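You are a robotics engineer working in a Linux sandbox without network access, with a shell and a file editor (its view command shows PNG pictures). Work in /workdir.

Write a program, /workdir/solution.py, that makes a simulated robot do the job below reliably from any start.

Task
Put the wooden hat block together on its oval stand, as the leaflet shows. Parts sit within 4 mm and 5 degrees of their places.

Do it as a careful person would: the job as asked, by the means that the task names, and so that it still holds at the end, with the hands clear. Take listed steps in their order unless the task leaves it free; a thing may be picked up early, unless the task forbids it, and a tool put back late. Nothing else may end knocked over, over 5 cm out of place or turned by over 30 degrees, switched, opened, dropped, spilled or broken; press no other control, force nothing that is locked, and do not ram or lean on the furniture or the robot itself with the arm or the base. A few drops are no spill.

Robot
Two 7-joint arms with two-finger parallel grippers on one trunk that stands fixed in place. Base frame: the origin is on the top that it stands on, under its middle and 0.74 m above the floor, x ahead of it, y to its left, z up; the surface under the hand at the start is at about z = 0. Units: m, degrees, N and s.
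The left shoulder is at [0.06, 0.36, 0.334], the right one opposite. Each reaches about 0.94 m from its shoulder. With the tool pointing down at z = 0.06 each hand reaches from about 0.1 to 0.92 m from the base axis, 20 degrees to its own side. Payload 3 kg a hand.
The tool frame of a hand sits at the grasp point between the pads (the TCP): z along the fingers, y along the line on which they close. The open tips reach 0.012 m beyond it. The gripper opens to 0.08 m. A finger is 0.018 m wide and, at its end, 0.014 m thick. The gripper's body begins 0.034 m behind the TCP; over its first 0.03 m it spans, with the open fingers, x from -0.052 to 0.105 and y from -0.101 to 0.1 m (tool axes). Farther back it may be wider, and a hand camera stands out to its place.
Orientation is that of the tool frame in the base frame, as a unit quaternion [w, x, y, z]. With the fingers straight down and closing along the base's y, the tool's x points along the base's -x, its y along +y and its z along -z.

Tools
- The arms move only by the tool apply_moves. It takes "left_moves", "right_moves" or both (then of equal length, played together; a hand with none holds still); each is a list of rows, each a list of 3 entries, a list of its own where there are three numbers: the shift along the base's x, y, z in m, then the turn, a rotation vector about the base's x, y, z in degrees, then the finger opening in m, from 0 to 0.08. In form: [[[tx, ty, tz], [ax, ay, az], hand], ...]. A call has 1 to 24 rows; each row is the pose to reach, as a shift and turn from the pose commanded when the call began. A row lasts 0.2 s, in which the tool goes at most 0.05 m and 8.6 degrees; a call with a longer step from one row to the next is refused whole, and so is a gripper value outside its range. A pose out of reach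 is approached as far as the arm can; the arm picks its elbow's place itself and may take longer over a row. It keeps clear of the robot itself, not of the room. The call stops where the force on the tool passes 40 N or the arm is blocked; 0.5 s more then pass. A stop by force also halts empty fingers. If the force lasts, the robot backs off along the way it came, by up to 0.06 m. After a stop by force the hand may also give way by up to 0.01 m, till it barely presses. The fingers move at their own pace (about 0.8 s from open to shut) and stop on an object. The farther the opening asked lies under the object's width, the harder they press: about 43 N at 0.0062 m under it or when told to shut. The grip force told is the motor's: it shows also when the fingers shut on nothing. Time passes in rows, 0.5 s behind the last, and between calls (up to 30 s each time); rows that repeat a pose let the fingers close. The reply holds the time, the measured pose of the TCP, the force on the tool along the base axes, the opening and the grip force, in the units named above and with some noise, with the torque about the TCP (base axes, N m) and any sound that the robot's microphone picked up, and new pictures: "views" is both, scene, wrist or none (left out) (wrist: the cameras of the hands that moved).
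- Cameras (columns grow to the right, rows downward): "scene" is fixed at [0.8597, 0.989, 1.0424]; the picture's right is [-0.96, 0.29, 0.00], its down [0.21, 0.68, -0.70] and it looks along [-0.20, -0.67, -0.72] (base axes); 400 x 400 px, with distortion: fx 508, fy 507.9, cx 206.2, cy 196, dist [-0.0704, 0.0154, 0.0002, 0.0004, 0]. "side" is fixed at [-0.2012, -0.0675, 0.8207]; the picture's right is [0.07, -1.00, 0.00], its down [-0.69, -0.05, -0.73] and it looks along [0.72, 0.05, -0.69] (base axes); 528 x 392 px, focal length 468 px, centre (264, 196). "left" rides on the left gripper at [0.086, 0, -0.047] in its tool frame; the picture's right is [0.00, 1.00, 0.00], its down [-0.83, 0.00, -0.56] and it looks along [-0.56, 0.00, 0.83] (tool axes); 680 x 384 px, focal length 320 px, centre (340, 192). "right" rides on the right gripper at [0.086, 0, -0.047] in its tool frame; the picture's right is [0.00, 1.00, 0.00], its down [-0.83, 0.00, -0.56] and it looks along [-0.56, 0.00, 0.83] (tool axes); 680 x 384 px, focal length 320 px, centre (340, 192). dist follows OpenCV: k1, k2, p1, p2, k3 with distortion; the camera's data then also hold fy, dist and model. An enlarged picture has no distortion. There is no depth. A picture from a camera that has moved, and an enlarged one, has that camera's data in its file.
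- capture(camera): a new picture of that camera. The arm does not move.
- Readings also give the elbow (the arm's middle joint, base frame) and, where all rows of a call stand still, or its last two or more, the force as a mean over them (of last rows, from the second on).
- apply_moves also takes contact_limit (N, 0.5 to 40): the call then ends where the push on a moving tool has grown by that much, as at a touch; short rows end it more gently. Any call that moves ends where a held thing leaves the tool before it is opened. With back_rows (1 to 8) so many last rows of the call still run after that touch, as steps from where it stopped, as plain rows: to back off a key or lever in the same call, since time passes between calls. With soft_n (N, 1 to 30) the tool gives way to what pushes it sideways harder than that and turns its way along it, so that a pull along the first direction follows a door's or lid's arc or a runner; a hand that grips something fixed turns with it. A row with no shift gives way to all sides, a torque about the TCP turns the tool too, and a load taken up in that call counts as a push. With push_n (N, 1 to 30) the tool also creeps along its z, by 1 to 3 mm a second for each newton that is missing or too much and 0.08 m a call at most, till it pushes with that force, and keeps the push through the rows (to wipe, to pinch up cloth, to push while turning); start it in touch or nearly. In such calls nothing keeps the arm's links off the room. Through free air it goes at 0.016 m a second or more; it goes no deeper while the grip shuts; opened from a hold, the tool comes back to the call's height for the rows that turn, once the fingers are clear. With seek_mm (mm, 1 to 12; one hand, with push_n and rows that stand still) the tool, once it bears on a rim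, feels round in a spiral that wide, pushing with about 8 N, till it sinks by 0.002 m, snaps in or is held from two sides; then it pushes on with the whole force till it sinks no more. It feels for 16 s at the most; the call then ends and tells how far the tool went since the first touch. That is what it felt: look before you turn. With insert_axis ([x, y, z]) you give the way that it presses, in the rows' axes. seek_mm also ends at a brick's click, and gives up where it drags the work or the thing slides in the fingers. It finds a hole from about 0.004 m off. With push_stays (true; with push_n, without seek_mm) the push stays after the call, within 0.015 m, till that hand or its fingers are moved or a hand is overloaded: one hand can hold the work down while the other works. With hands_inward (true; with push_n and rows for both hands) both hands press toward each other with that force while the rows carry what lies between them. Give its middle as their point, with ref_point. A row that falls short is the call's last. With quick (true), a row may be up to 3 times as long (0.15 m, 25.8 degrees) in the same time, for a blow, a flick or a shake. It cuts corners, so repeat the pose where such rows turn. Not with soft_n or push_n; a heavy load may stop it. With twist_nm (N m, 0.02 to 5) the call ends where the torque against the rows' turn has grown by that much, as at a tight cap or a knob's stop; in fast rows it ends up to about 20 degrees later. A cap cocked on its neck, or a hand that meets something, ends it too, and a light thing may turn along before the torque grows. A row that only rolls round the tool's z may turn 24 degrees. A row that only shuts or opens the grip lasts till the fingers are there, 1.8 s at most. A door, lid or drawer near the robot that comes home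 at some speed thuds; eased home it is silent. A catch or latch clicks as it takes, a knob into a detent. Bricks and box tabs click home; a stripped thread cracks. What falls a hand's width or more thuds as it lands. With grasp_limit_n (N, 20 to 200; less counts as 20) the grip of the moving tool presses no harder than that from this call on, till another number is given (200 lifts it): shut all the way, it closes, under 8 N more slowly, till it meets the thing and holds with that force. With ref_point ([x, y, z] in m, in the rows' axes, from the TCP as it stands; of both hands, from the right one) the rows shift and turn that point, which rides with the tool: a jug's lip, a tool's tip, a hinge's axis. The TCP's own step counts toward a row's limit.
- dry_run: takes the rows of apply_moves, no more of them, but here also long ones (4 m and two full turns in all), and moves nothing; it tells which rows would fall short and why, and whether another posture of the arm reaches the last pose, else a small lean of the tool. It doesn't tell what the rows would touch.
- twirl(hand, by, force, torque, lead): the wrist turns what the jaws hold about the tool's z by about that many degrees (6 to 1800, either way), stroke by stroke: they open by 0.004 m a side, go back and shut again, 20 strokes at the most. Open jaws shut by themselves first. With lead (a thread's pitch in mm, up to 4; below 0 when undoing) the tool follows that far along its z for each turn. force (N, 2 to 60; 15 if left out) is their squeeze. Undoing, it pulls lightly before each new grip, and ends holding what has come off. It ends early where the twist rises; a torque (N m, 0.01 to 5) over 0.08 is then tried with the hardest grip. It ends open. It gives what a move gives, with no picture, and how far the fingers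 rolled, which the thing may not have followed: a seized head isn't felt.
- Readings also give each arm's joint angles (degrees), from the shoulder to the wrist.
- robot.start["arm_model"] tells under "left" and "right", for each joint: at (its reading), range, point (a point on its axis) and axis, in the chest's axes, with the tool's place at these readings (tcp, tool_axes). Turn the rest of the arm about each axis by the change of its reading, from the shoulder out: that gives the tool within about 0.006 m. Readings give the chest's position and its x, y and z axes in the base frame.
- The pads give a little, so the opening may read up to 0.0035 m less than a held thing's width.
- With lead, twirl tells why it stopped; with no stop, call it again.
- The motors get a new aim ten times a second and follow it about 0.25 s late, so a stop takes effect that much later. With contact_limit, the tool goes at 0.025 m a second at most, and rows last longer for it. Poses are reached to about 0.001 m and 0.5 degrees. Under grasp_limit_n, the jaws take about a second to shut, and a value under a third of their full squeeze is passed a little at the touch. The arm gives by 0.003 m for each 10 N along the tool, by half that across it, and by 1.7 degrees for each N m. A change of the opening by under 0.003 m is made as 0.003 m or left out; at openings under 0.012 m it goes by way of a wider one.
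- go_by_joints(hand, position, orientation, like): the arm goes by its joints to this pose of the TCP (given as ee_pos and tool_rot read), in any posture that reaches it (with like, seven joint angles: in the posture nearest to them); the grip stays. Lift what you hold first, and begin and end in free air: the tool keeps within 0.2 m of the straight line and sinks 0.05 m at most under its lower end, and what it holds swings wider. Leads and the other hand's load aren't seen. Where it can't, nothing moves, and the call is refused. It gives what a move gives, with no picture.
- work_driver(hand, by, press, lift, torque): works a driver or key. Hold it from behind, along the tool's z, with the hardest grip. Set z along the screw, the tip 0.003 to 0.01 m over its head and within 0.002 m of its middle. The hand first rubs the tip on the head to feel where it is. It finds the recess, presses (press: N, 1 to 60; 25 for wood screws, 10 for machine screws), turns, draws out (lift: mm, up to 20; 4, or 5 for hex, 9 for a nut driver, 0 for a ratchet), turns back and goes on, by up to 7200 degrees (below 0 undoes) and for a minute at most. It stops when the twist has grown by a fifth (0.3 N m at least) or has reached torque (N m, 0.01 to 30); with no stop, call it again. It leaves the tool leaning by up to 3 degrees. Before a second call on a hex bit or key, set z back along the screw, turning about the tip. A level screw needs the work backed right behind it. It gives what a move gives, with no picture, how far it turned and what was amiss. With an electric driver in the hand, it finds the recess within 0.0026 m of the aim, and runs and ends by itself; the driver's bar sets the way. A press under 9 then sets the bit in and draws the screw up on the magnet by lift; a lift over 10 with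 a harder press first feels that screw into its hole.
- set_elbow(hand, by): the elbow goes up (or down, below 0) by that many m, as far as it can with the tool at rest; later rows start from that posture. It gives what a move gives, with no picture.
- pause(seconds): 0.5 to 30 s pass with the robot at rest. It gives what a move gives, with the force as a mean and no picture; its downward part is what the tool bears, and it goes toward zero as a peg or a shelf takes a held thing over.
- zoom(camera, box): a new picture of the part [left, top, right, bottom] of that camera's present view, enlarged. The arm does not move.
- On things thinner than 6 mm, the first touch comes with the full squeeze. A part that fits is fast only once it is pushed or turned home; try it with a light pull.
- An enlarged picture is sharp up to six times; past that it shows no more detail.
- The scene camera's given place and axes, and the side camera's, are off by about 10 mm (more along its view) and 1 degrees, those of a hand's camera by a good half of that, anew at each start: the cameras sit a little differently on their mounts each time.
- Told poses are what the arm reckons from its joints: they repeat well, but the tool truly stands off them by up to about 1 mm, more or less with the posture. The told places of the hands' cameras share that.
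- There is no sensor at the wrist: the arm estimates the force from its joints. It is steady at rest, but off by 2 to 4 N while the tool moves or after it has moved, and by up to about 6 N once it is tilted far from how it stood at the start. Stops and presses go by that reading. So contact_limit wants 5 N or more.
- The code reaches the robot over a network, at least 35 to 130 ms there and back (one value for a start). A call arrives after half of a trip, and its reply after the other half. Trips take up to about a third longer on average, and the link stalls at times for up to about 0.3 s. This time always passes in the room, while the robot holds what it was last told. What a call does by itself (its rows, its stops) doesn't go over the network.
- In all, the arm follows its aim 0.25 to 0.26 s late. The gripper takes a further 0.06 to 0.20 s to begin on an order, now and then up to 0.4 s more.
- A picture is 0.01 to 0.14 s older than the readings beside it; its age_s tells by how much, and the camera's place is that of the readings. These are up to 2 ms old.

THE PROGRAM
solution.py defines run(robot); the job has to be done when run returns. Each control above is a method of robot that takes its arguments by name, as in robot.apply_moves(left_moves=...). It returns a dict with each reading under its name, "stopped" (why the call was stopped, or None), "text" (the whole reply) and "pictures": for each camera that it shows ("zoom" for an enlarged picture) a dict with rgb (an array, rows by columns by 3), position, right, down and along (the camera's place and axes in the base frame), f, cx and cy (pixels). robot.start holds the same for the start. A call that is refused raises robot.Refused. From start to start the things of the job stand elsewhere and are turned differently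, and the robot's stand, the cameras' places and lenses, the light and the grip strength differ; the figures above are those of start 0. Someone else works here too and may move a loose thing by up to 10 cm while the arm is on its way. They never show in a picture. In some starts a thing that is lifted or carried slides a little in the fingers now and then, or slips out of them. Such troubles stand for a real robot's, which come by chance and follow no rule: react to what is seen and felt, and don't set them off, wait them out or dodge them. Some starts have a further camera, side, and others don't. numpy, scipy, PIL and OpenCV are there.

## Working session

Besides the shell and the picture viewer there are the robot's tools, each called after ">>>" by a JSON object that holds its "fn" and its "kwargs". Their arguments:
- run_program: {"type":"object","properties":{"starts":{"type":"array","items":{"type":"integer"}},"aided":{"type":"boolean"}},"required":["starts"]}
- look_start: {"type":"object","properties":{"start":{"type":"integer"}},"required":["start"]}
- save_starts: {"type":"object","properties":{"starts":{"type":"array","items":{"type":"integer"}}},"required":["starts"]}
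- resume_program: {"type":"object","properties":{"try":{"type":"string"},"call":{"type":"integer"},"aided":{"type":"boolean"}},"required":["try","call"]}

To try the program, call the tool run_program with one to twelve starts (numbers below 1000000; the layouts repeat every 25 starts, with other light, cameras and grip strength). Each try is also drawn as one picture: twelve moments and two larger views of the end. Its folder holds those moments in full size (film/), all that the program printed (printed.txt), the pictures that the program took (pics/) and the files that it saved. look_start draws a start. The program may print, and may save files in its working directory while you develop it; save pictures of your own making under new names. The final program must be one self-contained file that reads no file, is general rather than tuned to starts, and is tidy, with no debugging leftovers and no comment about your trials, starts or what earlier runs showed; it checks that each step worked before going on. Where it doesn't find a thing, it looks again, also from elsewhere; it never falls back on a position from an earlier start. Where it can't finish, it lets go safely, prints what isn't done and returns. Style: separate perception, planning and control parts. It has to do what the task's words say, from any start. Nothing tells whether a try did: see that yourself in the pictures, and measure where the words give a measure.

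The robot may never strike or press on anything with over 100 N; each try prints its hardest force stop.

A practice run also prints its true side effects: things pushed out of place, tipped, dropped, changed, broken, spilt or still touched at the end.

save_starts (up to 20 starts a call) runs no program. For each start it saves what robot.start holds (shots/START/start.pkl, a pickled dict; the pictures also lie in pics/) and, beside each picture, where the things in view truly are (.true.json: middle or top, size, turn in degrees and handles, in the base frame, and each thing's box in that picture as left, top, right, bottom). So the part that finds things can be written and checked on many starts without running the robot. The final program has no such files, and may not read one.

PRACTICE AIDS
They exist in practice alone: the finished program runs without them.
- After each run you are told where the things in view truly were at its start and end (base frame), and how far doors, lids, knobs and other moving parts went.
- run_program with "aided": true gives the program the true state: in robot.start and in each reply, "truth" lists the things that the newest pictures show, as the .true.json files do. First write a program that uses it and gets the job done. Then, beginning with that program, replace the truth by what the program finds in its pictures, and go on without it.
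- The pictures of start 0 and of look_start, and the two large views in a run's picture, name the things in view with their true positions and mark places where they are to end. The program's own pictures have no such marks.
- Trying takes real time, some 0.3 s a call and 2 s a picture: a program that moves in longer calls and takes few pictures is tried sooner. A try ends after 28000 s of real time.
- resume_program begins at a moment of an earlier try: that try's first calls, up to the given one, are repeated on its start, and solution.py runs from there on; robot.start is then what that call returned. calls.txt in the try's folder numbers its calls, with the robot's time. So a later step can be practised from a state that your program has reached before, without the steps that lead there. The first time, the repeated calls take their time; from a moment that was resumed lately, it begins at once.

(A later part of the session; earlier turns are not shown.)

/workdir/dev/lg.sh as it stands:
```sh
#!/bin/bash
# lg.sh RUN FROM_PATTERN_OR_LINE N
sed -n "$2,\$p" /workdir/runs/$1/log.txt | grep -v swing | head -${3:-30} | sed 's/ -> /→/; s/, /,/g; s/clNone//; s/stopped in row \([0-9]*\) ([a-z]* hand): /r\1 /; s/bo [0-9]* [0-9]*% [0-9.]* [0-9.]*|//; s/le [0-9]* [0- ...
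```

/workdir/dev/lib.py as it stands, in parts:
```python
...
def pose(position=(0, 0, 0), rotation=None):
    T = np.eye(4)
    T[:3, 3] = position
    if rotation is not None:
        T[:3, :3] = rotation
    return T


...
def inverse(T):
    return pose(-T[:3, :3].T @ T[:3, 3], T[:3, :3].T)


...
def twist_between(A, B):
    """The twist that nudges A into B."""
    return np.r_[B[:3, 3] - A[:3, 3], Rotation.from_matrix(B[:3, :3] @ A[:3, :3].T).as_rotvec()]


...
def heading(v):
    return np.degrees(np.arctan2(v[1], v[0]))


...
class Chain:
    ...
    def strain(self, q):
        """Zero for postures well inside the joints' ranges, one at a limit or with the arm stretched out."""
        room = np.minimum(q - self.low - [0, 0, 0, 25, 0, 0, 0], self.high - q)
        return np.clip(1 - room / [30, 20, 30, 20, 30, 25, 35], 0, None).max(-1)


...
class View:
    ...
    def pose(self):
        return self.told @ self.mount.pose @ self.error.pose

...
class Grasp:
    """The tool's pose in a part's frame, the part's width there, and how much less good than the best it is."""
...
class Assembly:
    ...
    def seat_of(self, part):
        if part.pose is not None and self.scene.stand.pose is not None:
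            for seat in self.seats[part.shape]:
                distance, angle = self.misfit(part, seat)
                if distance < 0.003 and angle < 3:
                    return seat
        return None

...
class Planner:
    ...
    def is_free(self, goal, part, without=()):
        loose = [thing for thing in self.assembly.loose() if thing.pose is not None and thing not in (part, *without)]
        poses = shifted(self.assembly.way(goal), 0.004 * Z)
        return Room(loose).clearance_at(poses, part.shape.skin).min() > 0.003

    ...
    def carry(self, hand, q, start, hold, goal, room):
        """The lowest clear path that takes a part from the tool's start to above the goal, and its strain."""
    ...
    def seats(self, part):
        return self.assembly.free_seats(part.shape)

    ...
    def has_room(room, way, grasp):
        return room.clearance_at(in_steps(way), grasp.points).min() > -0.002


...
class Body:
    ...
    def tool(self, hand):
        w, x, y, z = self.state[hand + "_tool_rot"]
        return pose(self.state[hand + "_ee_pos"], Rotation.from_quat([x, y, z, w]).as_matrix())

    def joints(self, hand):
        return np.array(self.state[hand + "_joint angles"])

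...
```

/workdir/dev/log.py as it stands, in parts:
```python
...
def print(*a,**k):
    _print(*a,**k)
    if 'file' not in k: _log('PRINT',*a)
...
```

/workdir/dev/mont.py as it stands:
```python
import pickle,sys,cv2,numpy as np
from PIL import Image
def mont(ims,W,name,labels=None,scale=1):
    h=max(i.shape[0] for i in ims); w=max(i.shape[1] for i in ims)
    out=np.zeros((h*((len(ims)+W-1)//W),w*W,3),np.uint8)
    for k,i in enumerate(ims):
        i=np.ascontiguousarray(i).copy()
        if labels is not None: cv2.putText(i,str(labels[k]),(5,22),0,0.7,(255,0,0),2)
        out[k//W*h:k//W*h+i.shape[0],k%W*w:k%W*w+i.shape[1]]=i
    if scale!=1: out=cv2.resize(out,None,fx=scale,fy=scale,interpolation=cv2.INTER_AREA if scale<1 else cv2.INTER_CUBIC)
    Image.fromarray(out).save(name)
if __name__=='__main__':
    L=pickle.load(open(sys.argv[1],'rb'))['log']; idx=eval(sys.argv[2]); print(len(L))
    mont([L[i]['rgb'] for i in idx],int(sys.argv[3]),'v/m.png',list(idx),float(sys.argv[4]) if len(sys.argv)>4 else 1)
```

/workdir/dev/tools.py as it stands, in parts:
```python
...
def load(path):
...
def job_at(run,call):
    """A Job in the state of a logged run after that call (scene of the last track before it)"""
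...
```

```bash
cd /workdir; cat runs/016_start12/printed.txt | head -20; grep -n "PLAN\|PRINT\|search" runs/016_start12/log.txt | cut -c1-180; tail -12 runs/016_start12/log.txt | cut -c1-220
```

```text
Setback: the long crown piece slipped out of the fingers
Not done: there is no place for the long crown piece
13:search 8v 57s missing []
14:PLAN 16.2s left br at [0.521, -0.127, 0.012] grasp [0.046, 0.0, 0.014] lean 0 seat True [0.523, 0.015, 0.027] q [49.0, 35.0, -0.0, 87.0, -0.0, 59.0, -131.0]
36:PLAN 2.3s right br at [0.564, -0.328, 0.011] grasp [0.039, 0.033, 0.014] lean 0 seat True [0.525, 0.146, 0.027] q [-4.0, 10.0, 1.0, 126.0, 13.0, 47.0, -47.0]
60:PLAN 0.4s left lo at [0.483, 0.391, 0.012] grasp [0.0, 0.0, 0.075] lean 0 seat True [0.575, 0.079, 0.027] q [-4.0, -9.0, -0.0, 150.0, 0.0, 40.0, -95.0]
71:PRINT Setback: the long crown piece slipped out of the fingers
86:search 8v 2s missing []
87:PLAN 0.9s left lo at [0.484, 0.391, 0.012] grasp [0.0, 0.0, 0.075] lean 0 seat True [0.575, 0.079, 0.027] q [-4.0, -10.0, -0.0, 150.0, 1.0, 40.0, -95.0]
109:PLAN 0.3s left lo at [0.363, 0.396, 0.01] grasp [0.0, 0.0, 0.082] lean 18 seat True [0.473, 0.081, 0.026] q [-13.0, -29.0, -2.0, 166.0, 14.0, 51.0, 23.0]
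119:PRINT Not done: there is no place for the long crown piece
PLAN 0.3s left lo at [0.363, 0.396, 0.01] grasp [0.0, 0.0, 0.082] lean 18 seat True [0.473, 0.081, 0.026] q [-13.0, -29.0, -2.0, 166.0, 14.0, 51.0, 23.0]
#122 swing r [0.4, -0.52, 0.42]
#123 swing l [0.36, 0.41, 0.21]
  track 1v 0.1s bo 118 97% 0.8 0.0|st 82 86% 0.3 0.0|br 77 88% 0.4 0.0|lo 128 97% 1.2 0.3|sh 53 90% 1.2 0.9|sh 122 82% 0.7 0.2|
#125 t234 l 2r d[-0.3, -1.3, -59.5] a[0.1, -0.1, -0.2] o64 cl12.0 -> [355.3, 408.2, 150.6] F[-1.1, -0.4, 1.1] w64.5  
  track 1v 0.1s bo 140 98% 0.2 0.0|st 39 95% 0.4 0.0|lo 174 97% 0.5 0.3|sh 28 88% 0.4 0.1|sh 35 96% 0.6 0.1|
#127 t238 l 3r d[-4.4, -13.9, -58.2] a[0.4, -0.2, -0.1] o64 cl12.0 -> [351.3, 394.1, 92.0] F[-1.2, 0.5, 0.8] w64.5  
#128 t239 l 3r d[0.0, 0.0, 0.0] a[0, 0, 0] o0 clNone -> [351.3, 394.2, 92.2] F[-1.8, -0.2, 0.6] w49.1  
#129 t240 l 2r d[0.0, 0.0, 12.0] a[0.0, 0.0, 0.0] o0 clNone -> [350.5, 393.9, 104.0] F[-1.7, -0.2, -2.1] w49.1  
  track 1v 0.1s bo 217 100% 0.2 0.0|*lo 122 99% 0.6 0.4|sh 30 97% 0.7 0.2|
PRINT Not done: there is no place for the long crown piece
wall 366s calls 130
```

```bash
cd /workdir; dev/lg.sh 016_start12 60 48 190
```

```text
PLAN 0.4s left lo at [0.483,0.391,0.012] grasp [0.0,0.0,0.075] lean 0 seat True [0.575,0.079,0.027] q [-4.0,-9.0,-0.0,150.0,0.0,40.0,-95.0]
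  track 1v 0.1s st 80 70% 0.4 0.0|br 42 81% 0.2 0.0|br 111 79% 0.3 0.1|lo 122 99% 1.0 0.7|lo 123 96% 1.4 1.0|sh 80 95% 1.5 1.4|sh 131 95% 1.1 1.1|ke 35 93% 2.0 0.5|
#72 t145 l 3r d[-0.5,0.1,-62.0] a[0.1,-0.3,-0.2] o64 cl12.0→[484.1,391.9,148.1] F[-0.5,-0.3,0.8] w63.7  
  track 1v 0.1s st 61 68% 0.4 0.0|br 67 98% 0.1 0.0|lo 165 99% 0.7 0.1|lo 83 95% 0.5 0.3|sh 21 78% 0.5 0.2|sh 158 91% 1.0 0.0|ke 23 100% 0.4 0.2|
#74 t149 l 4r d[-0.3,-0.2,-60.9] a[0.0,-0.4,-0.1] o64 cl12.0→[483.2,391.6,86.7] F[-0.9,0.0,0.5] w63.7  
#75 t150 l 3r d[0.0,0.0,0.0] a[0,0,0] o0 →[483.7,391.6,87.4] F[-0.5,0.2,0.3] w49.4  
#76 t151 l 2r d[0.0,0.0,12.0] a[0.0,0.0,0.0] o0 →[483.0,391.7,98.3] F[-0.4,0.0,-2.9] w49.4  
  track 1v 0.2s *lo 153 97% 0.8 0.3|lo 39 83% 0.1 0.1|sh 127 94% 0.6 0.2|
#78 t153 l 18r d[82.0,-312.5,56.0] a[0.4,0.4,-0.4] o0 →[493.0,358.1,156.0] F[-0.4,-0.2,-0.3] w12.7 STOP r5 the held thing left the tool; the comman 
PRINT Setback: the long crown piece slipped out of the fingers
#79 t154 l 4r d[-0.3,-0.2,80.0] a[0.0,0.0,0.0] o0 →[492.5,357.8,236.1] F[0.3,-0.7,0.1] w0.0  
WITHDRAWN
  track 8v 0.7s st 617 75% 0.8 0.3|br 1028 61% 0.4 0.1|br 925 65% 0.9 0.1|lo 271 95% 0.9 0.2|sh 184 84% 1.0 0.8|sh 181 84% 0.9 0.5|ke 211 89% 1.3 0.7|
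search 8v 2s missing []
PLAN 0.9s left lo at [0.484,0.391,0.012] grasp [0.0,0.0,0.075] lean 0 seat True [0.575,0.079,0.027] q [-4.0,-10.0,-0.0,150.0,1.0,40.0,-95.0]
  track 1v 0.1s st 73 72% 0.8 0.1|br 54 73% 0.2 0.0|lo 121 99% 1.0 0.3|lo 124 97% 0.3 0.2|sh 79 94% 0.2 0.5|sh 130 95% 0.3 0.5|ke 35 92% 0.8 0.2|
#101 t198 l 3r d[-0.3,-0.6,-62.2] a[0.2,-0.3,0.2] o64 cl12.0→[483.2,391.6,148.2] F[-0.9,-0.7,0.7] w64.0  
  track 1v 0.1s st 60 73% 0.3 0.1|br 65 97% 0.1 0.0|lo 164 99% 0.5 0.2|lo 83 93% 0.3 0.1|sh 25 85% 0.3 0.2|sh 167 91% 0.7 0.2|ke 25 99% 0.2 0.2|
#103 t202 l 4r d[1.3,0.4,-60.8] a[0.2,0.5,0.1] o64 cl12.0→[484.9,391.9,86.5] F[-1.5,-0.4,0.2] w64.0  
#104 t203 l 3r d[0.0,0.0,0.0] a[0,0,0] o0 →[484.8,391.9,87.0] F[-2.2,-0.8,0.9] w49.5  
#105 t204 l 2r d[0.0,0.0,12.0] a[0.0,0.0,0.0] o0 →[484.2,391.9,99.0] F[0.1,0.0,-2.6] w49.5  
  track 1v 0.1s *lo 154 97% 0.7 0.5|lo 40 80% 0.0 0.0|sh 127 94% 0.6 0.2|
#107 t209 l 18r d[80.8,-312.4,54.6] a[0.4,-0.1,-1.1] o0 →[565.6,79.3,153.0] F[-1.4,0.3,-2.2] w49.5  
  track 2v 0.2s st 206 88% 0.8 0.1|br 296 77% 0.6 0.1|br 442 79% 0.9 0.4|*lo 265 91% 1.1 0.1|sh 87 75% 0.6 0.5|sh 95 87% 0.5 0.7|ke 42 81% 0.4 0.7|
#111 t215 l 2r d[-1.1,1.2,-11.5] a[0.3,0.1,0.2] o0 cl12.0→[564.4,80.8,142.5] F[-1.4,-0.4,-1.1] w49.5  
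  track 2v 0.2s st 207 88% 0.1 0.0|br 292 77% 0.1 0.0|br 454 78% 0.1 0.0|*lo 266 91% 0.2 0.3|sh 85 73% 0.4 0.3|sh 95 87% 0.3 0.5|ke 42 86% 0.4 0.5|
#114 t216 l 1r d[0.2,-0.1,-0.6] a[-0.3,0.2,-0.2] o0 cl12.0→[564.4,81.1,141.2] F[-1.2,0.4,-1.1] w49.5  
#115 t218 l 2r d[0.2,-0.4,-36.8] a[0.1,-0.2,0.3] o0 cl9.0→[565.0,80.1,104.5] F[-0.9,-0.2,-2.3] w49.5  
#116 t219 l 1r d[9.6,0.5,-0.6] a[0.1,-0.2,-0.2] o0 cl9.0→[574.3,81.1,104.2] F[-1.7,-0.4,-2.2] w49.5  
#117 t220 l 1r d[0.3,-0.5,-5.3] a[-0.0,0.6,-0.1] o0 cl9.0→[575.2,80.6,103.4] F[-1.4,-0.2,-1.2] w49.5 STOP r1 the force on the tool changed by as much 
#118 t222 l 3r d[0.0,0.0,0.0] a[0,0,0] o59 →[575.1,80.6,103.3] F[-0.9,-0.4,0.6] w59.5  
#119 t224 l 9r d[0.4,-0.4,106.7] a[0.0,0.0,0.0] o59 →[575.3,80.7,210.1] F[-0.5,-0.1,0.5] w59.5  
  track 2v 0.2s st 208 86% 0.1 0.0|br 386 78% 0.2 0.1|br 366 85% 0.6 0.2|lo 248 88% 1.3 1.1|sh 87 77% 0.5 0.2|sh 94 83% 0.4 0.3|ke 42 86% 0.4 0.3|
SEATED br 0.6 0.6 0.2|br 0.4 -0.6 -0.1|lo 0.7 2.7 -0.2|
PLAN 0.3s left lo at [0.363,0.396,0.01] grasp [0.0,0.0,0.082] lean 18 seat True [0.473,0.081,0.026] q [-13.0,-29.0,-2.0,166.0,14.0,51.0,23.0]
  track 1v 0.1s st 82 86% 0.3 0.0|br 77 88% 0.4 0.0|lo 128 97% 1.2 0.3|sh 53 90% 1.2 0.9|sh 122 82% 0.7 0.2|
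#125 t234 l 2r d[-0.3,-1.3,-59.5] a[0.1,-0.1,-0.2] o64 cl12.0→[355.3,408.2,150.6] F[-1.1,-0.4,1.1] w64.5  
  track 1v 0.1s st 39 95% 0.4 0.0|lo 174 97% 0.5 0.3|sh 28 88% 0.4 0.1|sh 35 96% 0.6 0.1|
#127 t238 l 3r d[-4.4,-13.9,-58.2] a[0.4,-0.2,-0.1] o64 cl12.0→[351.3,394.1,92.0] F[-1.2,0.5,0.8] w64.5  
#128 t239 l 3r d[0.0,0.0,0.0] a[0,0,0] o0 →[351.3,394.2,92.2] F[-1.8,-0.2,0.6] w49.1  
#129 t240 l 2r d[0.0,0.0,12.0] a[0.0,0.0,0.0] o0 →[350.5,393.9,104.0] F[-1.7,-0.2,-2.1] w49.1  
  track 1v 0.1s *lo 122 99% 0.6 0.4|sh 30 97% 0.7 0.2|
PRINT Not done: there is no place for the long crown piece
wall 366s calls 130
```

```bash
cd /workdir/dev; export OMP_NUM_THREADS=1 OPENBLAS_NUM_THREADS=1; cat > tmp_a.py <<'E'
from tools import *
job=job_at('016_start12',130); P=job.planner; h=job.hold; b=job.body
print(b.joints('left'), b.chains['left'].low,b.chains['left'].high, b.chains['left'].strain(b.joints('left')))
room=job.router.room('left',(h.part,))
held=Grasp(h.grasp,h.planned.width-.005,0)
for g in P.seats(h.part):
    way=job.assembly.way(g)@h.grasp
    print(P.is_free(g,h.part),P.has_room(room,way,held),P.carry('left',b.joints('left'),b.tool('left'),h,g,room)[0])
for p in job.scene.parts: print(p.shape.name,p.pose[:3,3],heading(p.pose[:3,0]).round(),job.assembly.seat_of(p) is not None)
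E
python tmp_a.py
```

```text
[ -6.   -8.7  -2.4 170.1  26.5  27.2  13.1] [-164.  -99. -164.    6. -164.  -33. -209.] [164.  99. 164. 174. 164. 179. 119.] 0.8049999999999997
True True inf
False False inf
brim half [0.523 0.014 0.028] -91.0 True
brim half [0.525 0.146 0.028] 89.0 True
long crown piece [0.576 0.079 0.026] -91.0 False
long crown piece [0.362 0.394 0.023] -132.0 False
short crown piece [0.65  0.28  0.013] 169.0 False
short crown piece [0.618 0.353 0.013] 87.0 False
key piece [0.648 0.485 0.013] 140.0 False
```

```bash
cd /workdir; grep -n "PLAN\|PRINT\|search\|SEATED" runs/016_start18/log.txt | cut -c1-170; dev/lg.sh 016_start18 14 34 200
```

```text
13:search 8v 88s missing []
14:PLAN 21.0s left br at [0.512, -0.13, 0.012] grasp [0.046, 0.0, 0.014] lean 0 seat True [0.513, 0.012, 0.027] q [50.0, 34.0, -0.0, 88.0, -0.0, 58.0, -131.0]
26:PRINT Setback: the brim half is no longer where it was
36:search 4v 1s missing []
50:PRINT Setback: the brim half is no longer where it was
60:search 4v 0s missing []
73:SEATED br 0.4 0.7 -0.1|
74:PLAN 2.0s right br at [0.456, -0.298, 0.011] grasp [0.044, 0.017, 0.016] lean 15 seat True [0.515, 0.143, 0.027] q [4.0, -2.0, 0.0, 138.0, -3.0, 59.0, -6.0]
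128:PRINT Setback: the stand is no longer where it was
138:search 4v 2s missing ['st']
145:search 8v 2s missing ['st']
146:PRINT Not done: can't find the stand
PLAN 21.0s left br at [0.512,-0.13,0.012] grasp [0.046,0.0,0.014] lean 0 seat True [0.513,0.012,0.027] q [50.0,34.0,-0.0,88.0,-0.0,58.0,-131.0]
  track 1v 0.2s st 141 97% 0.2 0.0|br 286 86% 0.3 0.2|br 212 79% 0.2 0.2|
#23 t66 l 5r d[-0.4,-0.2,-124.6] a[-0.3,0.2,0.0] o56 cl12.0→[510.8,-175.6,85.4] F[0.0,0.4,1.6] w56.2  
  track 1v 0.3s st 122 97% 0.1 0.2|br 284 73% 1.0 0.5|br 313 87% 0.5 0.2|
#25 t70 l 3r d[0.5,0.0,-59.0] a[0.2,-0.2,-0.0] o56 cl12.0→[511.3,-175.5,26.9] F[-0.5,-0.1,1.3] w56.2  
#26 t72 l 3r d[0.0,0.0,0.0] a[0,0,0] o0 →[511.4,-175.3,26.6] F[-0.2,-0.2,1.4] w42.5  
#27 t72 l 2r d[0.0,0.0,12.0] a[0.0,0.0,0.0] o0 →[510.9,-175.9,38.3] F[-0.1,-0.8,-2.2] w42.5  
  track 1v 0.2s st 39 95% 0.2 0.1|br 204 80% 0.4 0.5|*br 175 98% 0.9 0.4|
#29 t75 l 9r d[1.8,139.8,54.5] a[0.3,-0.0,-0.1] o0 →[512.9,-35.8,93.5] F[0.4,-1.2,-1.2] w42.5  
  track 2v 0.8s st 248 85% 0.5 0.1|br LOST|*br 279 79% 1.0 0.4|lo 49 98% 0.8 0.5|
PRINT Setback: the brim half is no longer where it was
#33 t79 l 1r d[0.0,0.0,20.0] a[0.0,0.0,0.0] o0 →[512.4,-35.4,112.8] F[0.7,0.5,-2.3] w42.5  
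WITHDRAWN
  track 4v 0.7s st 289 80% 0.3 0.0|*br 189 67% 0.8 0.2|lo 26 81% 0.2 0.1|
search 4v 1s missing []
#44 t99 l 4r d[0.3,-0.5,0.1] a[-0.5,-0.3,0.1] o0 →[513.1,-36.1,113.3] F[0.7,1.0,-0.7] w42.5  
  track 2v 0.4s st 256 88% 0.4 0.1|br 62 57% 0.4 0.4|*br 276 82% 0.5 0.4|lo 42 97% 0.5 0.3|
#48 t104 l 3r d[0.2,-0.2,-32.1] a[-0.3,-0.0,0.4] o0 cl12.0→[513.5,-36.5,80.9] F[0.2,0.5,-0.2] w42.5  
  track 2v 0.5s st 205 82% 0.1 0.0|br 33 64% 0.5 0.5|*br 274 76% 0.4 0.2|lo 37 98% 0.4 0.3|
#51 t105 l 1r d[0.0,0.2,0.0] a[0.2,-0.3,-0.2] o0 cl12.0→[513.3,-36.3,81.5] F[-0.2,0.4,-1.2] w42.5  
#52 t107 l 1r d[0.2,-0.0,-14.1] a[-0.1,-0.1,-0.2] o0 cl9.0→[513.9,-35.9,66.4] F[-0.1,-0.6,0.3] w42.5  
#53 t108 l 1r d[-0.3,2.3,0.0] a[0.0,-0.1,0.4] o0 cl9.0→[513.3,-33.8,66.8] F[-0.7,-1.0,-1.1] w42.5  
#54 t109 l 1r d[0.3,0.5,-27.9] a[0.2,0.4,-0.1] o0 cl9.0→[513.9,-33.8,60.7] F[0.4,-0.3,-0.4] w42.5 STOP r1 the force on the tool changed by as much 
#55 t110 l 3r d[0.0,0.0,20.1] a[0.0,0.0,0.0] o0 →[513.1,-33.6,80.5] F[1.1,0.1,-1.9] w42.5  
  track 2v 0.4s st 210 84% 0.0 0.0|br 27 53% 0.0 0.1|*br 274 73% 1.0 0.9|lo 35 98% 0.1 0.1|
#58 t111 l 2r d[-0.0,-2.5,0.1] a[-0.6,-0.5,0.1] o0 cl12.0→[513.1,-36.2,81.0] F[0.6,-0.5,-1.5] w42.5  
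  track 2v 0.4s st 210 80% 0.0 0.0|br LOST|*br 283 73% 0.2 0.4|lo 35 95% 0.1 0.0|
PRINT Setback: the brim half is no longer where it was
#61 t113 l 1r d[0.0,0.0,20.0] a[0.0,0.0,0.0] o0 →[513.4,-36.1,100.8] F[0.2,0.2,-3.0] w42.5  
WITHDRAWN
  track 4v 0.2s st 273 79% 0.3 0.0|*br 194 70% 0.6 0.2|lo 26 79% 0.1 0.1|
search 4v 0s missing []
#72 t133 l 4r d[-0.6,-0.1,-1.1] a[0.5,-0.0,-0.1] o0 →[513.1,-36.7,99.2] F[0.0,0.8,-1.1] w42.5  
  track 2v 0.2s st 243 84% 0.5 0.0|br 62 55% 0.4 0.4|*br 277 82% 0.7 0.5|lo 48 97% 0.2 0.1|
```

View /workdir/runs/016_start18/film.png

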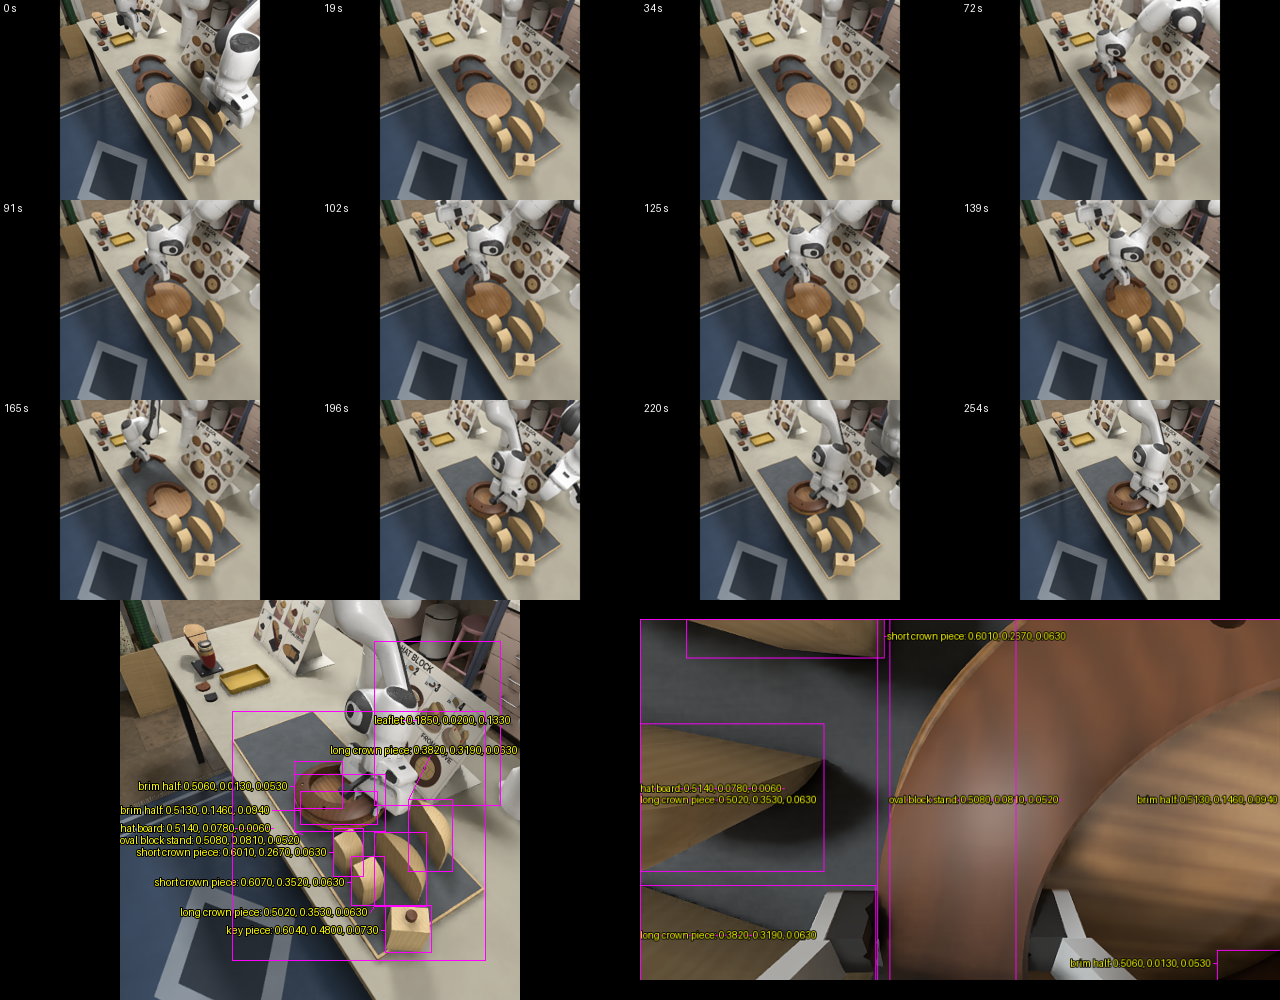

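```bash
cd /workdir; sed -n 62,128p runs/016_start18/log.txt | grep -v swing | sed 's/ -> /→/; s/, /,/g; s/clNone//; s/stopped in row \([0-9]*\) ([a-z]* hand): /r\1 /; s/bo [0-9]* [0-9]*% [0-9.]* [0-9.]*|//; s/le [0-9]* [0-9]*% [0-9.]* [0-9.]*|//; s/|lo.*//; s/ a\[[^]]*\]//; s/STOP.*/STOP/' | cut -c1-120
```

```text
  track 2v 0.2s st 243 84% 0.5 0.0|br 62 55% 0.4 0.4|*br 277 82% 0.7 0.5
#76 t138 l 2r d[0.2,0.2,-18.7] o0 cl12.0→[513.2,-36.6,81.0] F[0.3,0.0,-0.2] w42.5  
  track 2v 0.2s st 206 80% 0.0 0.0|br 30 54% 0.4 0.4|*br 279 73% 0.6 0.4
#79 t139 l 1r d[0.2,0.3,-0.3] o0 cl12.0→[513.7,-35.6,80.6] F[-0.2,-0.7,0.2] w42.5  
#80 t140 l 1r d[-0.3,-0.7,-13.4] o0 cl9.0→[513.1,-37.1,66.9] F[0.4,1.0,-1.0] w42.5  
#81 t141 l 1r d[0.3,3.5,-0.7] o0 cl9.0→[513.3,-33.1,66.6] F[0.8,-0.3,-0.1] w42.5  
#82 t143 l 1r d[0.1,-0.2,-27.9] o0 cl9.0→[513.6,-33.9,42.4] F[0.8,0.1,-0.8] w42.5 STOP
#83 t144 l 3r d[0.0,0.0,0.0] o51 →[513.7,-33.8,42.4] F[1.3,0.1,0.2] w50.7  
#84 t147 l 13r d[-1.4,0.5,167.6] o51 →[512.0,-32.9,210.2] F[0.4,0.4,0.2] w50.7  
  track 2v 0.2s st 324 89% 0.2 0.0|br 214 70% 0.8 0.2|br 536 75% 0.7 0.1
SEATED br 0.4 0.7 -0.1|
PLAN 2.0s right br at [0.456,-0.298,0.011] grasp [0.044,0.017,0.016] lean 15 seat True [0.515,0.143,0.027] q [4.0,-2.0,0
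  track 1v 0.1s st 81 83% 0.1 0.0|br 269 84% 1.0 0.3|br 71 94% 1.0 0.2|
#90 t162 r 5r d[-0.4,0.9,-123.1] o56 cl12.0→[488.1,-338.0,87.1] F[-1.9,1.0,1.0] w56.2  
  track 1v 0.1s br 316 93% 0.2 0.1|
#92 t165 r 4r d[-14.5,-3.7,-58.5] o56 cl12.0→[473.5,-341.3,28.7] F[-1.2,0.1,0.5] w56.2  
#93 t167 r 3r d[0.0,0.0,0.0] o0 →[473.4,-341.3,28.7] F[-1.1,0.0,-0.2] w42.5  
#94 t168 r 2r d[0.0,0.0,12.0] o0 →[473.9,-341.4,40.4] F[-1.1,-0.6,-2.8] w42.5  
  track 1v 0.1s *br 181 92% 1.9 1.9|
#96 t173 r 20r d[14.4,301.0,56.2] o0 →[488.5,-40.1,96.7] F[-0.8,0.8,-1.2] w42.5  
#97 t176 r 13r d[11.0,230.2,-1.4] o0 →[498.8,189.6,95.1] F[0.6,-0.1,-0.8] w42.5  
  track 2v 0.2s st 198 88% 1.0 0.2|*br 298 71% 0.6 1.6|br 58 67% 0.8 0.1
#101 t180 r 2r d[0.5,1.8,-12.3] o0 cl12.0→[499.1,191.1,83.0] F[0.2,0.3,-1.2] w42.5  
  track 2v 0.2s st 146 82% 0.0 0.1|*br 286 80% 0.6 0.1|br 43 76% 0.1 0.0
#104 t181 r 1r d[0.1,-0.1,-0.1] o0 cl12.0→[499.2,191.1,82.7] F[0.4,0.1,-1.2] w42.5  
#105 t182 r 1r d[0.0,-0.1,-13.3] o0 cl9.0→[499.5,191.6,69.4] F[-0.9,0.7,-1.0] w42.5  
#106 t183 r 1r d[-0.3,-3.3,-1.0] o0 cl9.0→[499.8,187.9,68.8] F[-1.0,1.1,-0.5] w42.5  
#107 t184 r 1r d[-0.6,0.1,-27.9] o0 cl9.0→[499.6,188.0,62.8] F[-1.4,0.9,-1.7] w42.5 STOP
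#108 t186 r 3r d[0.0,0.0,20.2] o0 →[499.7,187.8,83.1] F[-1.0,0.9,-2.8] w42.5  
  track 2v 0.2s st 170 87% 0.2 0.1|*br 288 69% 1.1 1.4|br 48 68% 0.2 0.0
#111 t187 r 2r d[-0.5,2.9,-0.7] o0 cl12.0→[498.7,191.2,82.7] F[-0.7,0.5,-1.1] w42.5  
  track 2v 0.2s st 151 82% 0.2 0.1|*br 287 79% 0.2 0.5|br 38 65% 0.1 0.0
#114 t188 r 1r d[1.1,0.1,0.1] o0 cl12.0→[500.0,190.9,82.7] F[-0.9,0.7,-1.0] w42.5  
#115 t189 r 1r d[-0.2,0.4,-13.4] o0 cl9.0→[500.3,191.3,69.5] F[-0.7,1.3,-0.5] w42.5  
#116 t190 r 1r d[-0.6,-2.7,-1.2] o0 cl9.0→[498.7,188.9,68.1] F[0.6,2.3,-0.8] w42.5  
#117 t191 r 1r d[1.0,-0.6,-27.3] o0 cl9.0→[499.3,188.5,62.1] F[0.2,0.3,-2.1] w42.5 STOP
#118 t192 r 3r d[0.0,0.0,20.5] o0 →[499.6,188.6,83.6] F[0.1,-0.2,-2.1] w42.5  
  track 2v 0.2s st 167 88% 0.2 0.0|*br 292 74% 2.3 1.8|br 43 71% 0.1 0.0
#121 t194 r 2r d[-0.6,2.0,-1.6] o0 cl12.0→[499.1,190.7,81.9] F[0.5,0.2,-0.1] w42.5  
  track 2v 0.4s st 124 83% 0.1 0.1|*br 291 78% 1.2 1.3|br 23 84% 0.1 0.0
#124 t195 r 1r d[0.4,0.2,0.2] o0 cl12.0→[499.3,191.5,82.2] F[-0.8,-0.1,-0.8] w42.5  
#125 t196 r 1r d[0.2,-0.6,-13.6] o0 cl9.0→[499.5,190.4,68.8] F[-0.5,0.0,-0.9] w42.5  
#126 t197 r 1r d[-0.0,-2.2,-1.2] o0 cl9.0→[499.6,188.4,67.2] F[-0.5,1.6,-1.3] w42.5  
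#127 t198 r 1r d[-0.2,-0.5,-27.1] o0 cl9.0→[499.2,188.1,61.5] F[-0.7,1.1,-1.5] w42.5 STOP
#128 t200 r 3r d[0.0,0.0,20.4] o0 →[499.9,188.1,82.4] F[0.1,0.6,-3.5] w42.5  
  track 2v 0.2s st 175 85% 0.1 0.0|*br 294 78% 1.7 1.9|br 28 83% 0.1 0.0
#131 t201 r 2r d[0.0,3.1,-0.5] o0 cl12.0→[499.9,191.1,82.1] F[-0.6,0.6,-1.9] w42.5  
  track 2v 0.2s st 131 83% 0.0 0.1|*br 294 78% 1.4 1.6|br 22 82% 0.1 0.0
#134 t202 r 1r d[1.1,-0.2,-0.4] o0 cl12.0→[500.9,190.6,81.5] F[-0.7,0.8,-1.9] w42.5  
#135 t203 r 1r d[0.1,0.3,-13.3] o0 cl9.0→[500.2,191.3,68.2] F[0.2,1.3,-0.2] w42.5  
#136 t204 r 1r d[0.7,-3.1,-1.0] o0 cl9.0→[501.1,188.6,67.7] F[-0.1,1.6,-0.3] w42.5  
#137 t205 r 1r d[-0.2,-0.7,-28.0] o0 cl9.0→[500.8,188.2,63.4] F[-0.7,0.9,-0.9] w42.5 STOP
#138 t206 r 2r d[0.0,0.0,18.2] o0 →[501.3,187.4,81.2] F[-0.5,0.5,-2.7] w42.5  
  track 2v 0.2s st 173 79% 0.3 0.1|*br 293 76% 1.0 1.7|br 23 85% 0.2 0.0
#141 t207 r 2r d[-0.8,3.7,0.9] o0 cl12.0→[500.3,191.6,82.0] F[0.2,-0.5,-2.1] w42.5  
  track 2v 0.2s st 122 82% 0.2 0.0|*br 302 75% 1.6 1.5|br 17 90% 0.1 0.0
#144 t209 r 1r d[-1.3,0.4,-0.3] o0 cl12.0→[499.3,192.3,82.0] F[0.5,0.0,-1.6] w42.5  
#145 t210 r 1r d[-0.3,-0.3,-13.8] o0 cl9.0→[499.1,191.9,68.7] F[-0.4,1.1,-0.1] w42.5  
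#146 t211 r 1r d[-0.2,-2.6,-1.5] o0 cl9.0→[498.6,189.1,67.1] F[0.2,1.1,-1.3] w42.5  
#147 t212 r 1r d[0.3,-0.1,-27.4] o0 cl9.0→[499.6,189.1,57.7] F[-1.2,0.4,-0.6] w42.5 STOP
#148 t213 r 3r d[0.0,0.0,23.9] o0 →[499.1,188.5,79.7] F[0.0,-0.2,-8.9] w42.9  
  track 2v 1.2s st LOST|*br 299 35% 2.5 1.1|br 18 17% 0.1 0.0
PRINT Setback: the stand is no longer where it was
```

```bash
cd /workdir; cat dev/xlib.py; cat dev/e7.py; sed -n 104,108p runs/016_start18/calls.txt; cd dev; export OMP_NUM_THREADS=1; cat > tmp_a.py <<'E'
from tools import *
D,shots=load('../runs/016_start18/rec.pkl')
for c in (95,100,103,110,113,120,123,130,133,140,143):
    job=job_at('016_start18',c); h=job.hold
    tw=twist_between(np.eye(4),inverse(h.planned.pose)@h.grasp)
    st=job.scene.stand.pose
    print(c,(tw[:3]*1e3).round(1),np.degrees(tw[3:]).round(1),'stand',(st[:3,3]*1e3).round(1),heading(st[:3,0]).round(2),'part tilt',np.degrees(h.part.pose[:2,2]).round(1))
print(D['log'][106][2]['text'])
E
python tmp_a.py
```

```text
import numpy as np, pickle, os
from scipy.spatial.transform import Rotation as Rot
R0=np.diag([-1.,1,-1])
def Rz(a): return Rot.from_euler('z',a,degrees=True).as_matrix()
def Ry(a): return Rot.from_euler('y',a,degrees=True).as_matrix()
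def Rx(a): return Rot.from_euler('x',a,degrees=True).as_matrix()
CAMP=np.array([0.086,0,-0.047]); CAMA=np.array([-0.5628,0,0.8265])
class X:
    def __init__(s,robot):
        s.r=robot; s.last=robot.start; s.log=[]; s.w={'left':0.08,'right':0.08}
    def pose(s,h):
        q=s.last[h+'_tool_rot']; return np.array(s.last[h+'_ee_pos']), Rot.from_quat([q[1],q[2],q[3],q[0]]).as_matrix()
    def go(s,h,p,R,w=None,step=0.045,**kw):
        if w is not None: s.w[h]=w
        for it in range(4):
            p0,Rc=s.pose(h); d=np.array(p)-p0; rv=Rot.from_matrix(R@Rc.T).as_rotvec(degrees=True)
            n=int(max(1,np.ceil(np.linalg.norm(d)/step),np.ceil(np.linalg.norm(rv)/8)))
            rows=[[list(d*i/n),list(rv*i/n),s.w[h]] for i in range(1,min(n,24)+1)]
            s.last=s.r.apply_moves(**{h+'_moves':rows},**kw)
            if s.last['stopped']: print('stopped',s.last['stopped']); break
            if n<=24: break
        p0,Rc=s.pose(h)
        e=np.linalg.norm(p0-p)
        if e>0.003: print('short',h,np.round(p,3),np.round(p0,3))
        return s.last
    def snap(s,cam,tag='',box=None):
        r=s.r.capture(camera=cam) if box is None else s.r.zoom(camera=cam,box=[int(b) for b in box])
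        pic=dict(r['pictures'][cam if box is None else 'zoom']); pic['cam']=cam; pic['tag']=tag; pic['zoom']=box is not None
        pic['read']={k:v for k,v in s.last.items() if k not in('pictures','text')}
        s.log.append(pic); return pic
    def look(s,h,target,dist,yaw,elev):
        R=Rz(yaw)@Ry(elev-55.75)@R0
        p=np.array(target)-dist*(R@CAMA)-R@CAMP
        s.go(h,p,R)
    def save(s,name='log.pkl'):
        pickle.dump(dict(log=s.log,start={k:v for k,v in s.r.start.items()}),open(name,'wb'))
def proj(c,p):
    d=np.array(p)-c['position']; z=d@c['along']
    return np.stack([c['cx']+c['f']*(d@c['right'])/z, c['cy']+c['f']*(d@c['down'])/z],-1)
class Sc:
    def found(s): return []
def run(robot):
    robot=Rec(robot); body=Body(robot); pl=Planner(body,Sc())
    try:
        for again in (False,True):
            for hand in HANDS:
                r=pl.route(other(hand),pl.home(other(hand)))
                for q in r: body.swing(other(hand),q)
                Q,ok=body.chains[hand].postures(survey_poses(hand,again))
                for q,o in zip(Q,ok):
                    r=pl.route(hand,q) if o else None
                    if r is None: print('no route',hand,o); continue
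                    for x in r: body.swing(hand,x)
                    pass
                    body.call('capture',camera=hand)
    except Setback as e: print(e)
    robot.save()
104 181.2 s apply_moves
105 182.5 s apply_moves
106 183.2 s apply_moves
107 184.4 s apply_moves
108 185.6 s apply_moves
95 [ 0.6  0.7 -0.7] [-1.2 -1.4 -0.4] stand [514.1  77.3  11.1] 89.25 part tilt [0.8 1.3]
100 [ 0.2  0.4 -0.6] [-0.5 -0.   0.5] stand [514.3  78.3  11. ] 89.05 part tilt [1.1 1.1]
103 [-0.2  0.4 -0.7] [-0.3 -0.   0.3] stand [514.3  78.3  11. ] 88.95 part tilt [0.1 0.2]
110 [-0.7  0.4 -0.3] [0.6 1.  0.7] stand [514.3  78.1  11. ] 88.85 part tilt [0.3 0.9]
113 [-0.2  0.2 -0.5] [0.6 1.  0.7] stand [514.4  78.3  11. ] 88.73 part tilt [0.2 0.3]
120 [-1.3  0.6  0. ] [2.  1.3 0.8] stand [514.3  78.1  11. ] 88.69 part tilt [0.3 1.6]
123 [-0.1  0.4  0.2] [2.  1.6 1.2] stand [514.3  78.1  11. ] 88.63 part tilt [0.4 0.1]
130 [-0.5  0.2  0.4] [2.5 2.  1.7] stand [514.3  78.2  11. ] 88.58 part tilt [0.4 1. ]
133 [-0.4  0.5  0.6] [2.5 2.2 1.9] stand [514.3  78.1  11. ] 88.5 part tilt [0.2 0. ]
140 [-0.5  0.6  0.2] [2.6 2.6 1.9] stand [514.4  78.5  11.1] 88.38 part tilt [0.2 0.1]
143 [-0.7  0.5  0.5] [2.5 2.7 1.8] stand [514.4  78.2  11.1] 88.39 part tilt [0.4 0. ]
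time_s: 184.4
left_ee_pos: [0.4414, 0.3726, 0.3244]
left_tool_rot: [0.143, 0.598, 0.781, -0.111]
left_wrist_force: [0.1, 1.3, -0.2]
left_torque: [-0.16, 0.17, 0.18]
left_width: 0.0507
left_finger_force: 0.0
left_joint angles: [-6.6, -29.9, -3.4, 151.0, 22.4, 58.9, -96.1]
left_elbow: [-0.026, 0.3548, 0.649]
right_ee_pos: [0.4996, 0.188, 0.0628]
right_tool_rot: [-0.012, 0.987, 0.086, 0.134]
right_wrist_force: [-1.4, 0.9, -1.7]
right_torque: [-0.08, -0.15, 0.11]
right_width: 0.0425
right_finger_force: 33.2
right_joint angles: [29.1, 48.4, 26.3, 95.5, -51.4, 37.1, -103.5]
right_elbow: [0.292, -0.189, 0.4891]
right joints allow a turn about the tool's z of: [280.0, -110.0]
chest position: [-0.0001, -0.0001, 0.3339]
chest axes: [[1.0, 0.0, 0.0], [0.0, 1.0, 0.0], [0.0, 0.0, 1.0]]
stopped in row 1 (right hand): the force on the tool changed by as much as was asked; the commanded pose now lies on the row's line, as far along as the tool got
```

```bash
cd /workdir; cp solution.py dev/sol_016.py; cat > solution.py <<'E'
import numpy as np
def run(robot):
    def mv(d,o=0.0,a=(0,0,0),n=1,**k):
        r=robot.apply_moves(right_moves=[[list(d),list(a),o]]*n,**k)
        print(np.round(np.array(r['right_ee_pos'])*1e3,1),r['right_wrist_force'],r['right_torque'],r['right_width'],(r['stopped'] or '')[:40]); return r
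    for i in range(14):
        r=mv((0,0,-0.002))
        if r['right_wrist_force'][2]>25: break
E
```

```text
(no output)
```

>>> {"fn": "resume_program", "kwargs": {"try": "016_start18", "call": 106}}

```text
start 18: the program ran to its end; ended at 194 s after 14 calls; force stops 0; side effects: hat brim1 is still touched; picture: runs/017_start18/film.png
truly, at the start (base frame, m): oval block stand middle [0.514, 0.078, 0.03], turned 89.0 degrees; brim half middle [0.511, -0.13, 0.026], turned -91.0 degrees; brim half middle [0.456, -0.298, 0.026], turned -90.0 degrees; long crown piece middle [0.382, 0.319, 0.063], turned 76.0 degrees; long crown piece middle [0.502, 0.353, 0.063], turned 87.0 degrees; short crown piece middle [0.601, 0.267, 0.063], turned 93.0 degrees; short crown piece middle [0.607, 0.352, 0.063], turned 86.0 degrees; key piece middle [0.604, 0.48, 0.073], turned -37.0 degrees; hat board middle [0.514, 0.078, 0.006], turned 89.0 degrees
truly, at the end (base frame, m): oval block stand middle [0.514, 0.078, 0.03], turned 89.0 degrees; brim half middle [0.514, 0.011, 0.042], turned -91.0 degrees; brim half middle [0.516, 0.145, 0.043], turned 89.0 degrees; long crown piece middle [0.382, 0.319, 0.063], turned 76.0 degrees; long crown piece middle [0.502, 0.353, 0.063], turned 87.0 degrees; short crown piece middle [0.601, 0.267, 0.063], turned 93.0 degrees; short crown piece middle [0.607, 0.352, 0.063], turned 86.0 degrees; key piece middle [0.604, 0.48, 0.073], turned -37.0 degrees; hat board middle [0.514, 0.078, 0.006], turned 89.0 degrees; leaflet middle [0.185, 0.02, 0.133], turned 85.0 degrees
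[499.8 188.4  66.2] [-1.4, 0.6, -0.7] [-0.1, -0.01, 0.2] 0.0425 
[499.8 188.3  64.3] [-1.6, -0.6, -0.2] [-0.05, -0.15, 0.24] 0.0425 
[499.8 188.   63.3] [-1.8, -0.8, 2.2] [-0.14, -0.15, 0.28] 0.0425 
[499.5 188.1  62.8] [-2.0, -0.8, 4.9] [-0.18, -0.15, 0.24] 0.0425 
[499.2 188.3  62.4] [-2.5, -1.2, 7.6] [-0.29, -0.15, 0.18] 0.0425 
[499.1 188.   55.7] [-1.7, 1.7, 0.1] [-0.1, 0.01, 0.3] 0.0425 
[499.  188.1  55.3] [-0.8, 1.2, 1.8] [-0.13, -0.04, 0.42] 0.0425 
[499.2 188.1  52.1] [0.4, 1.2, 1.2] [-0.07, 0.0, 0.34] 0.0425 
[499.  188.   50.9] [0.5, -0.2, 2.0] [-0.08, 0.07, 0.46] 0.0425 
[498.7 188.   49. ] [0.7, -0.2, 1.5] [0.01, 0.04, 0.36] 0.0425 
[498.9 188.1  47.2] [0.2, 0.1, 1.1] [-0.03, 0.03, 0.4] 0.0425 
[499.  187.9  45. ] [0.5, 0.0, 0.8] [0.02, -0.04, 0.45] 0.0425 
[499.3 187.9  44.8] [-1.3, -2.6, 5.4] [0.1, -0.06, 0.43] 0.0425 
[499.3 187.9  44.8] [-1.8, -3.2, 7.5] [0.11, -0.03, 0.43] 0.0425
```

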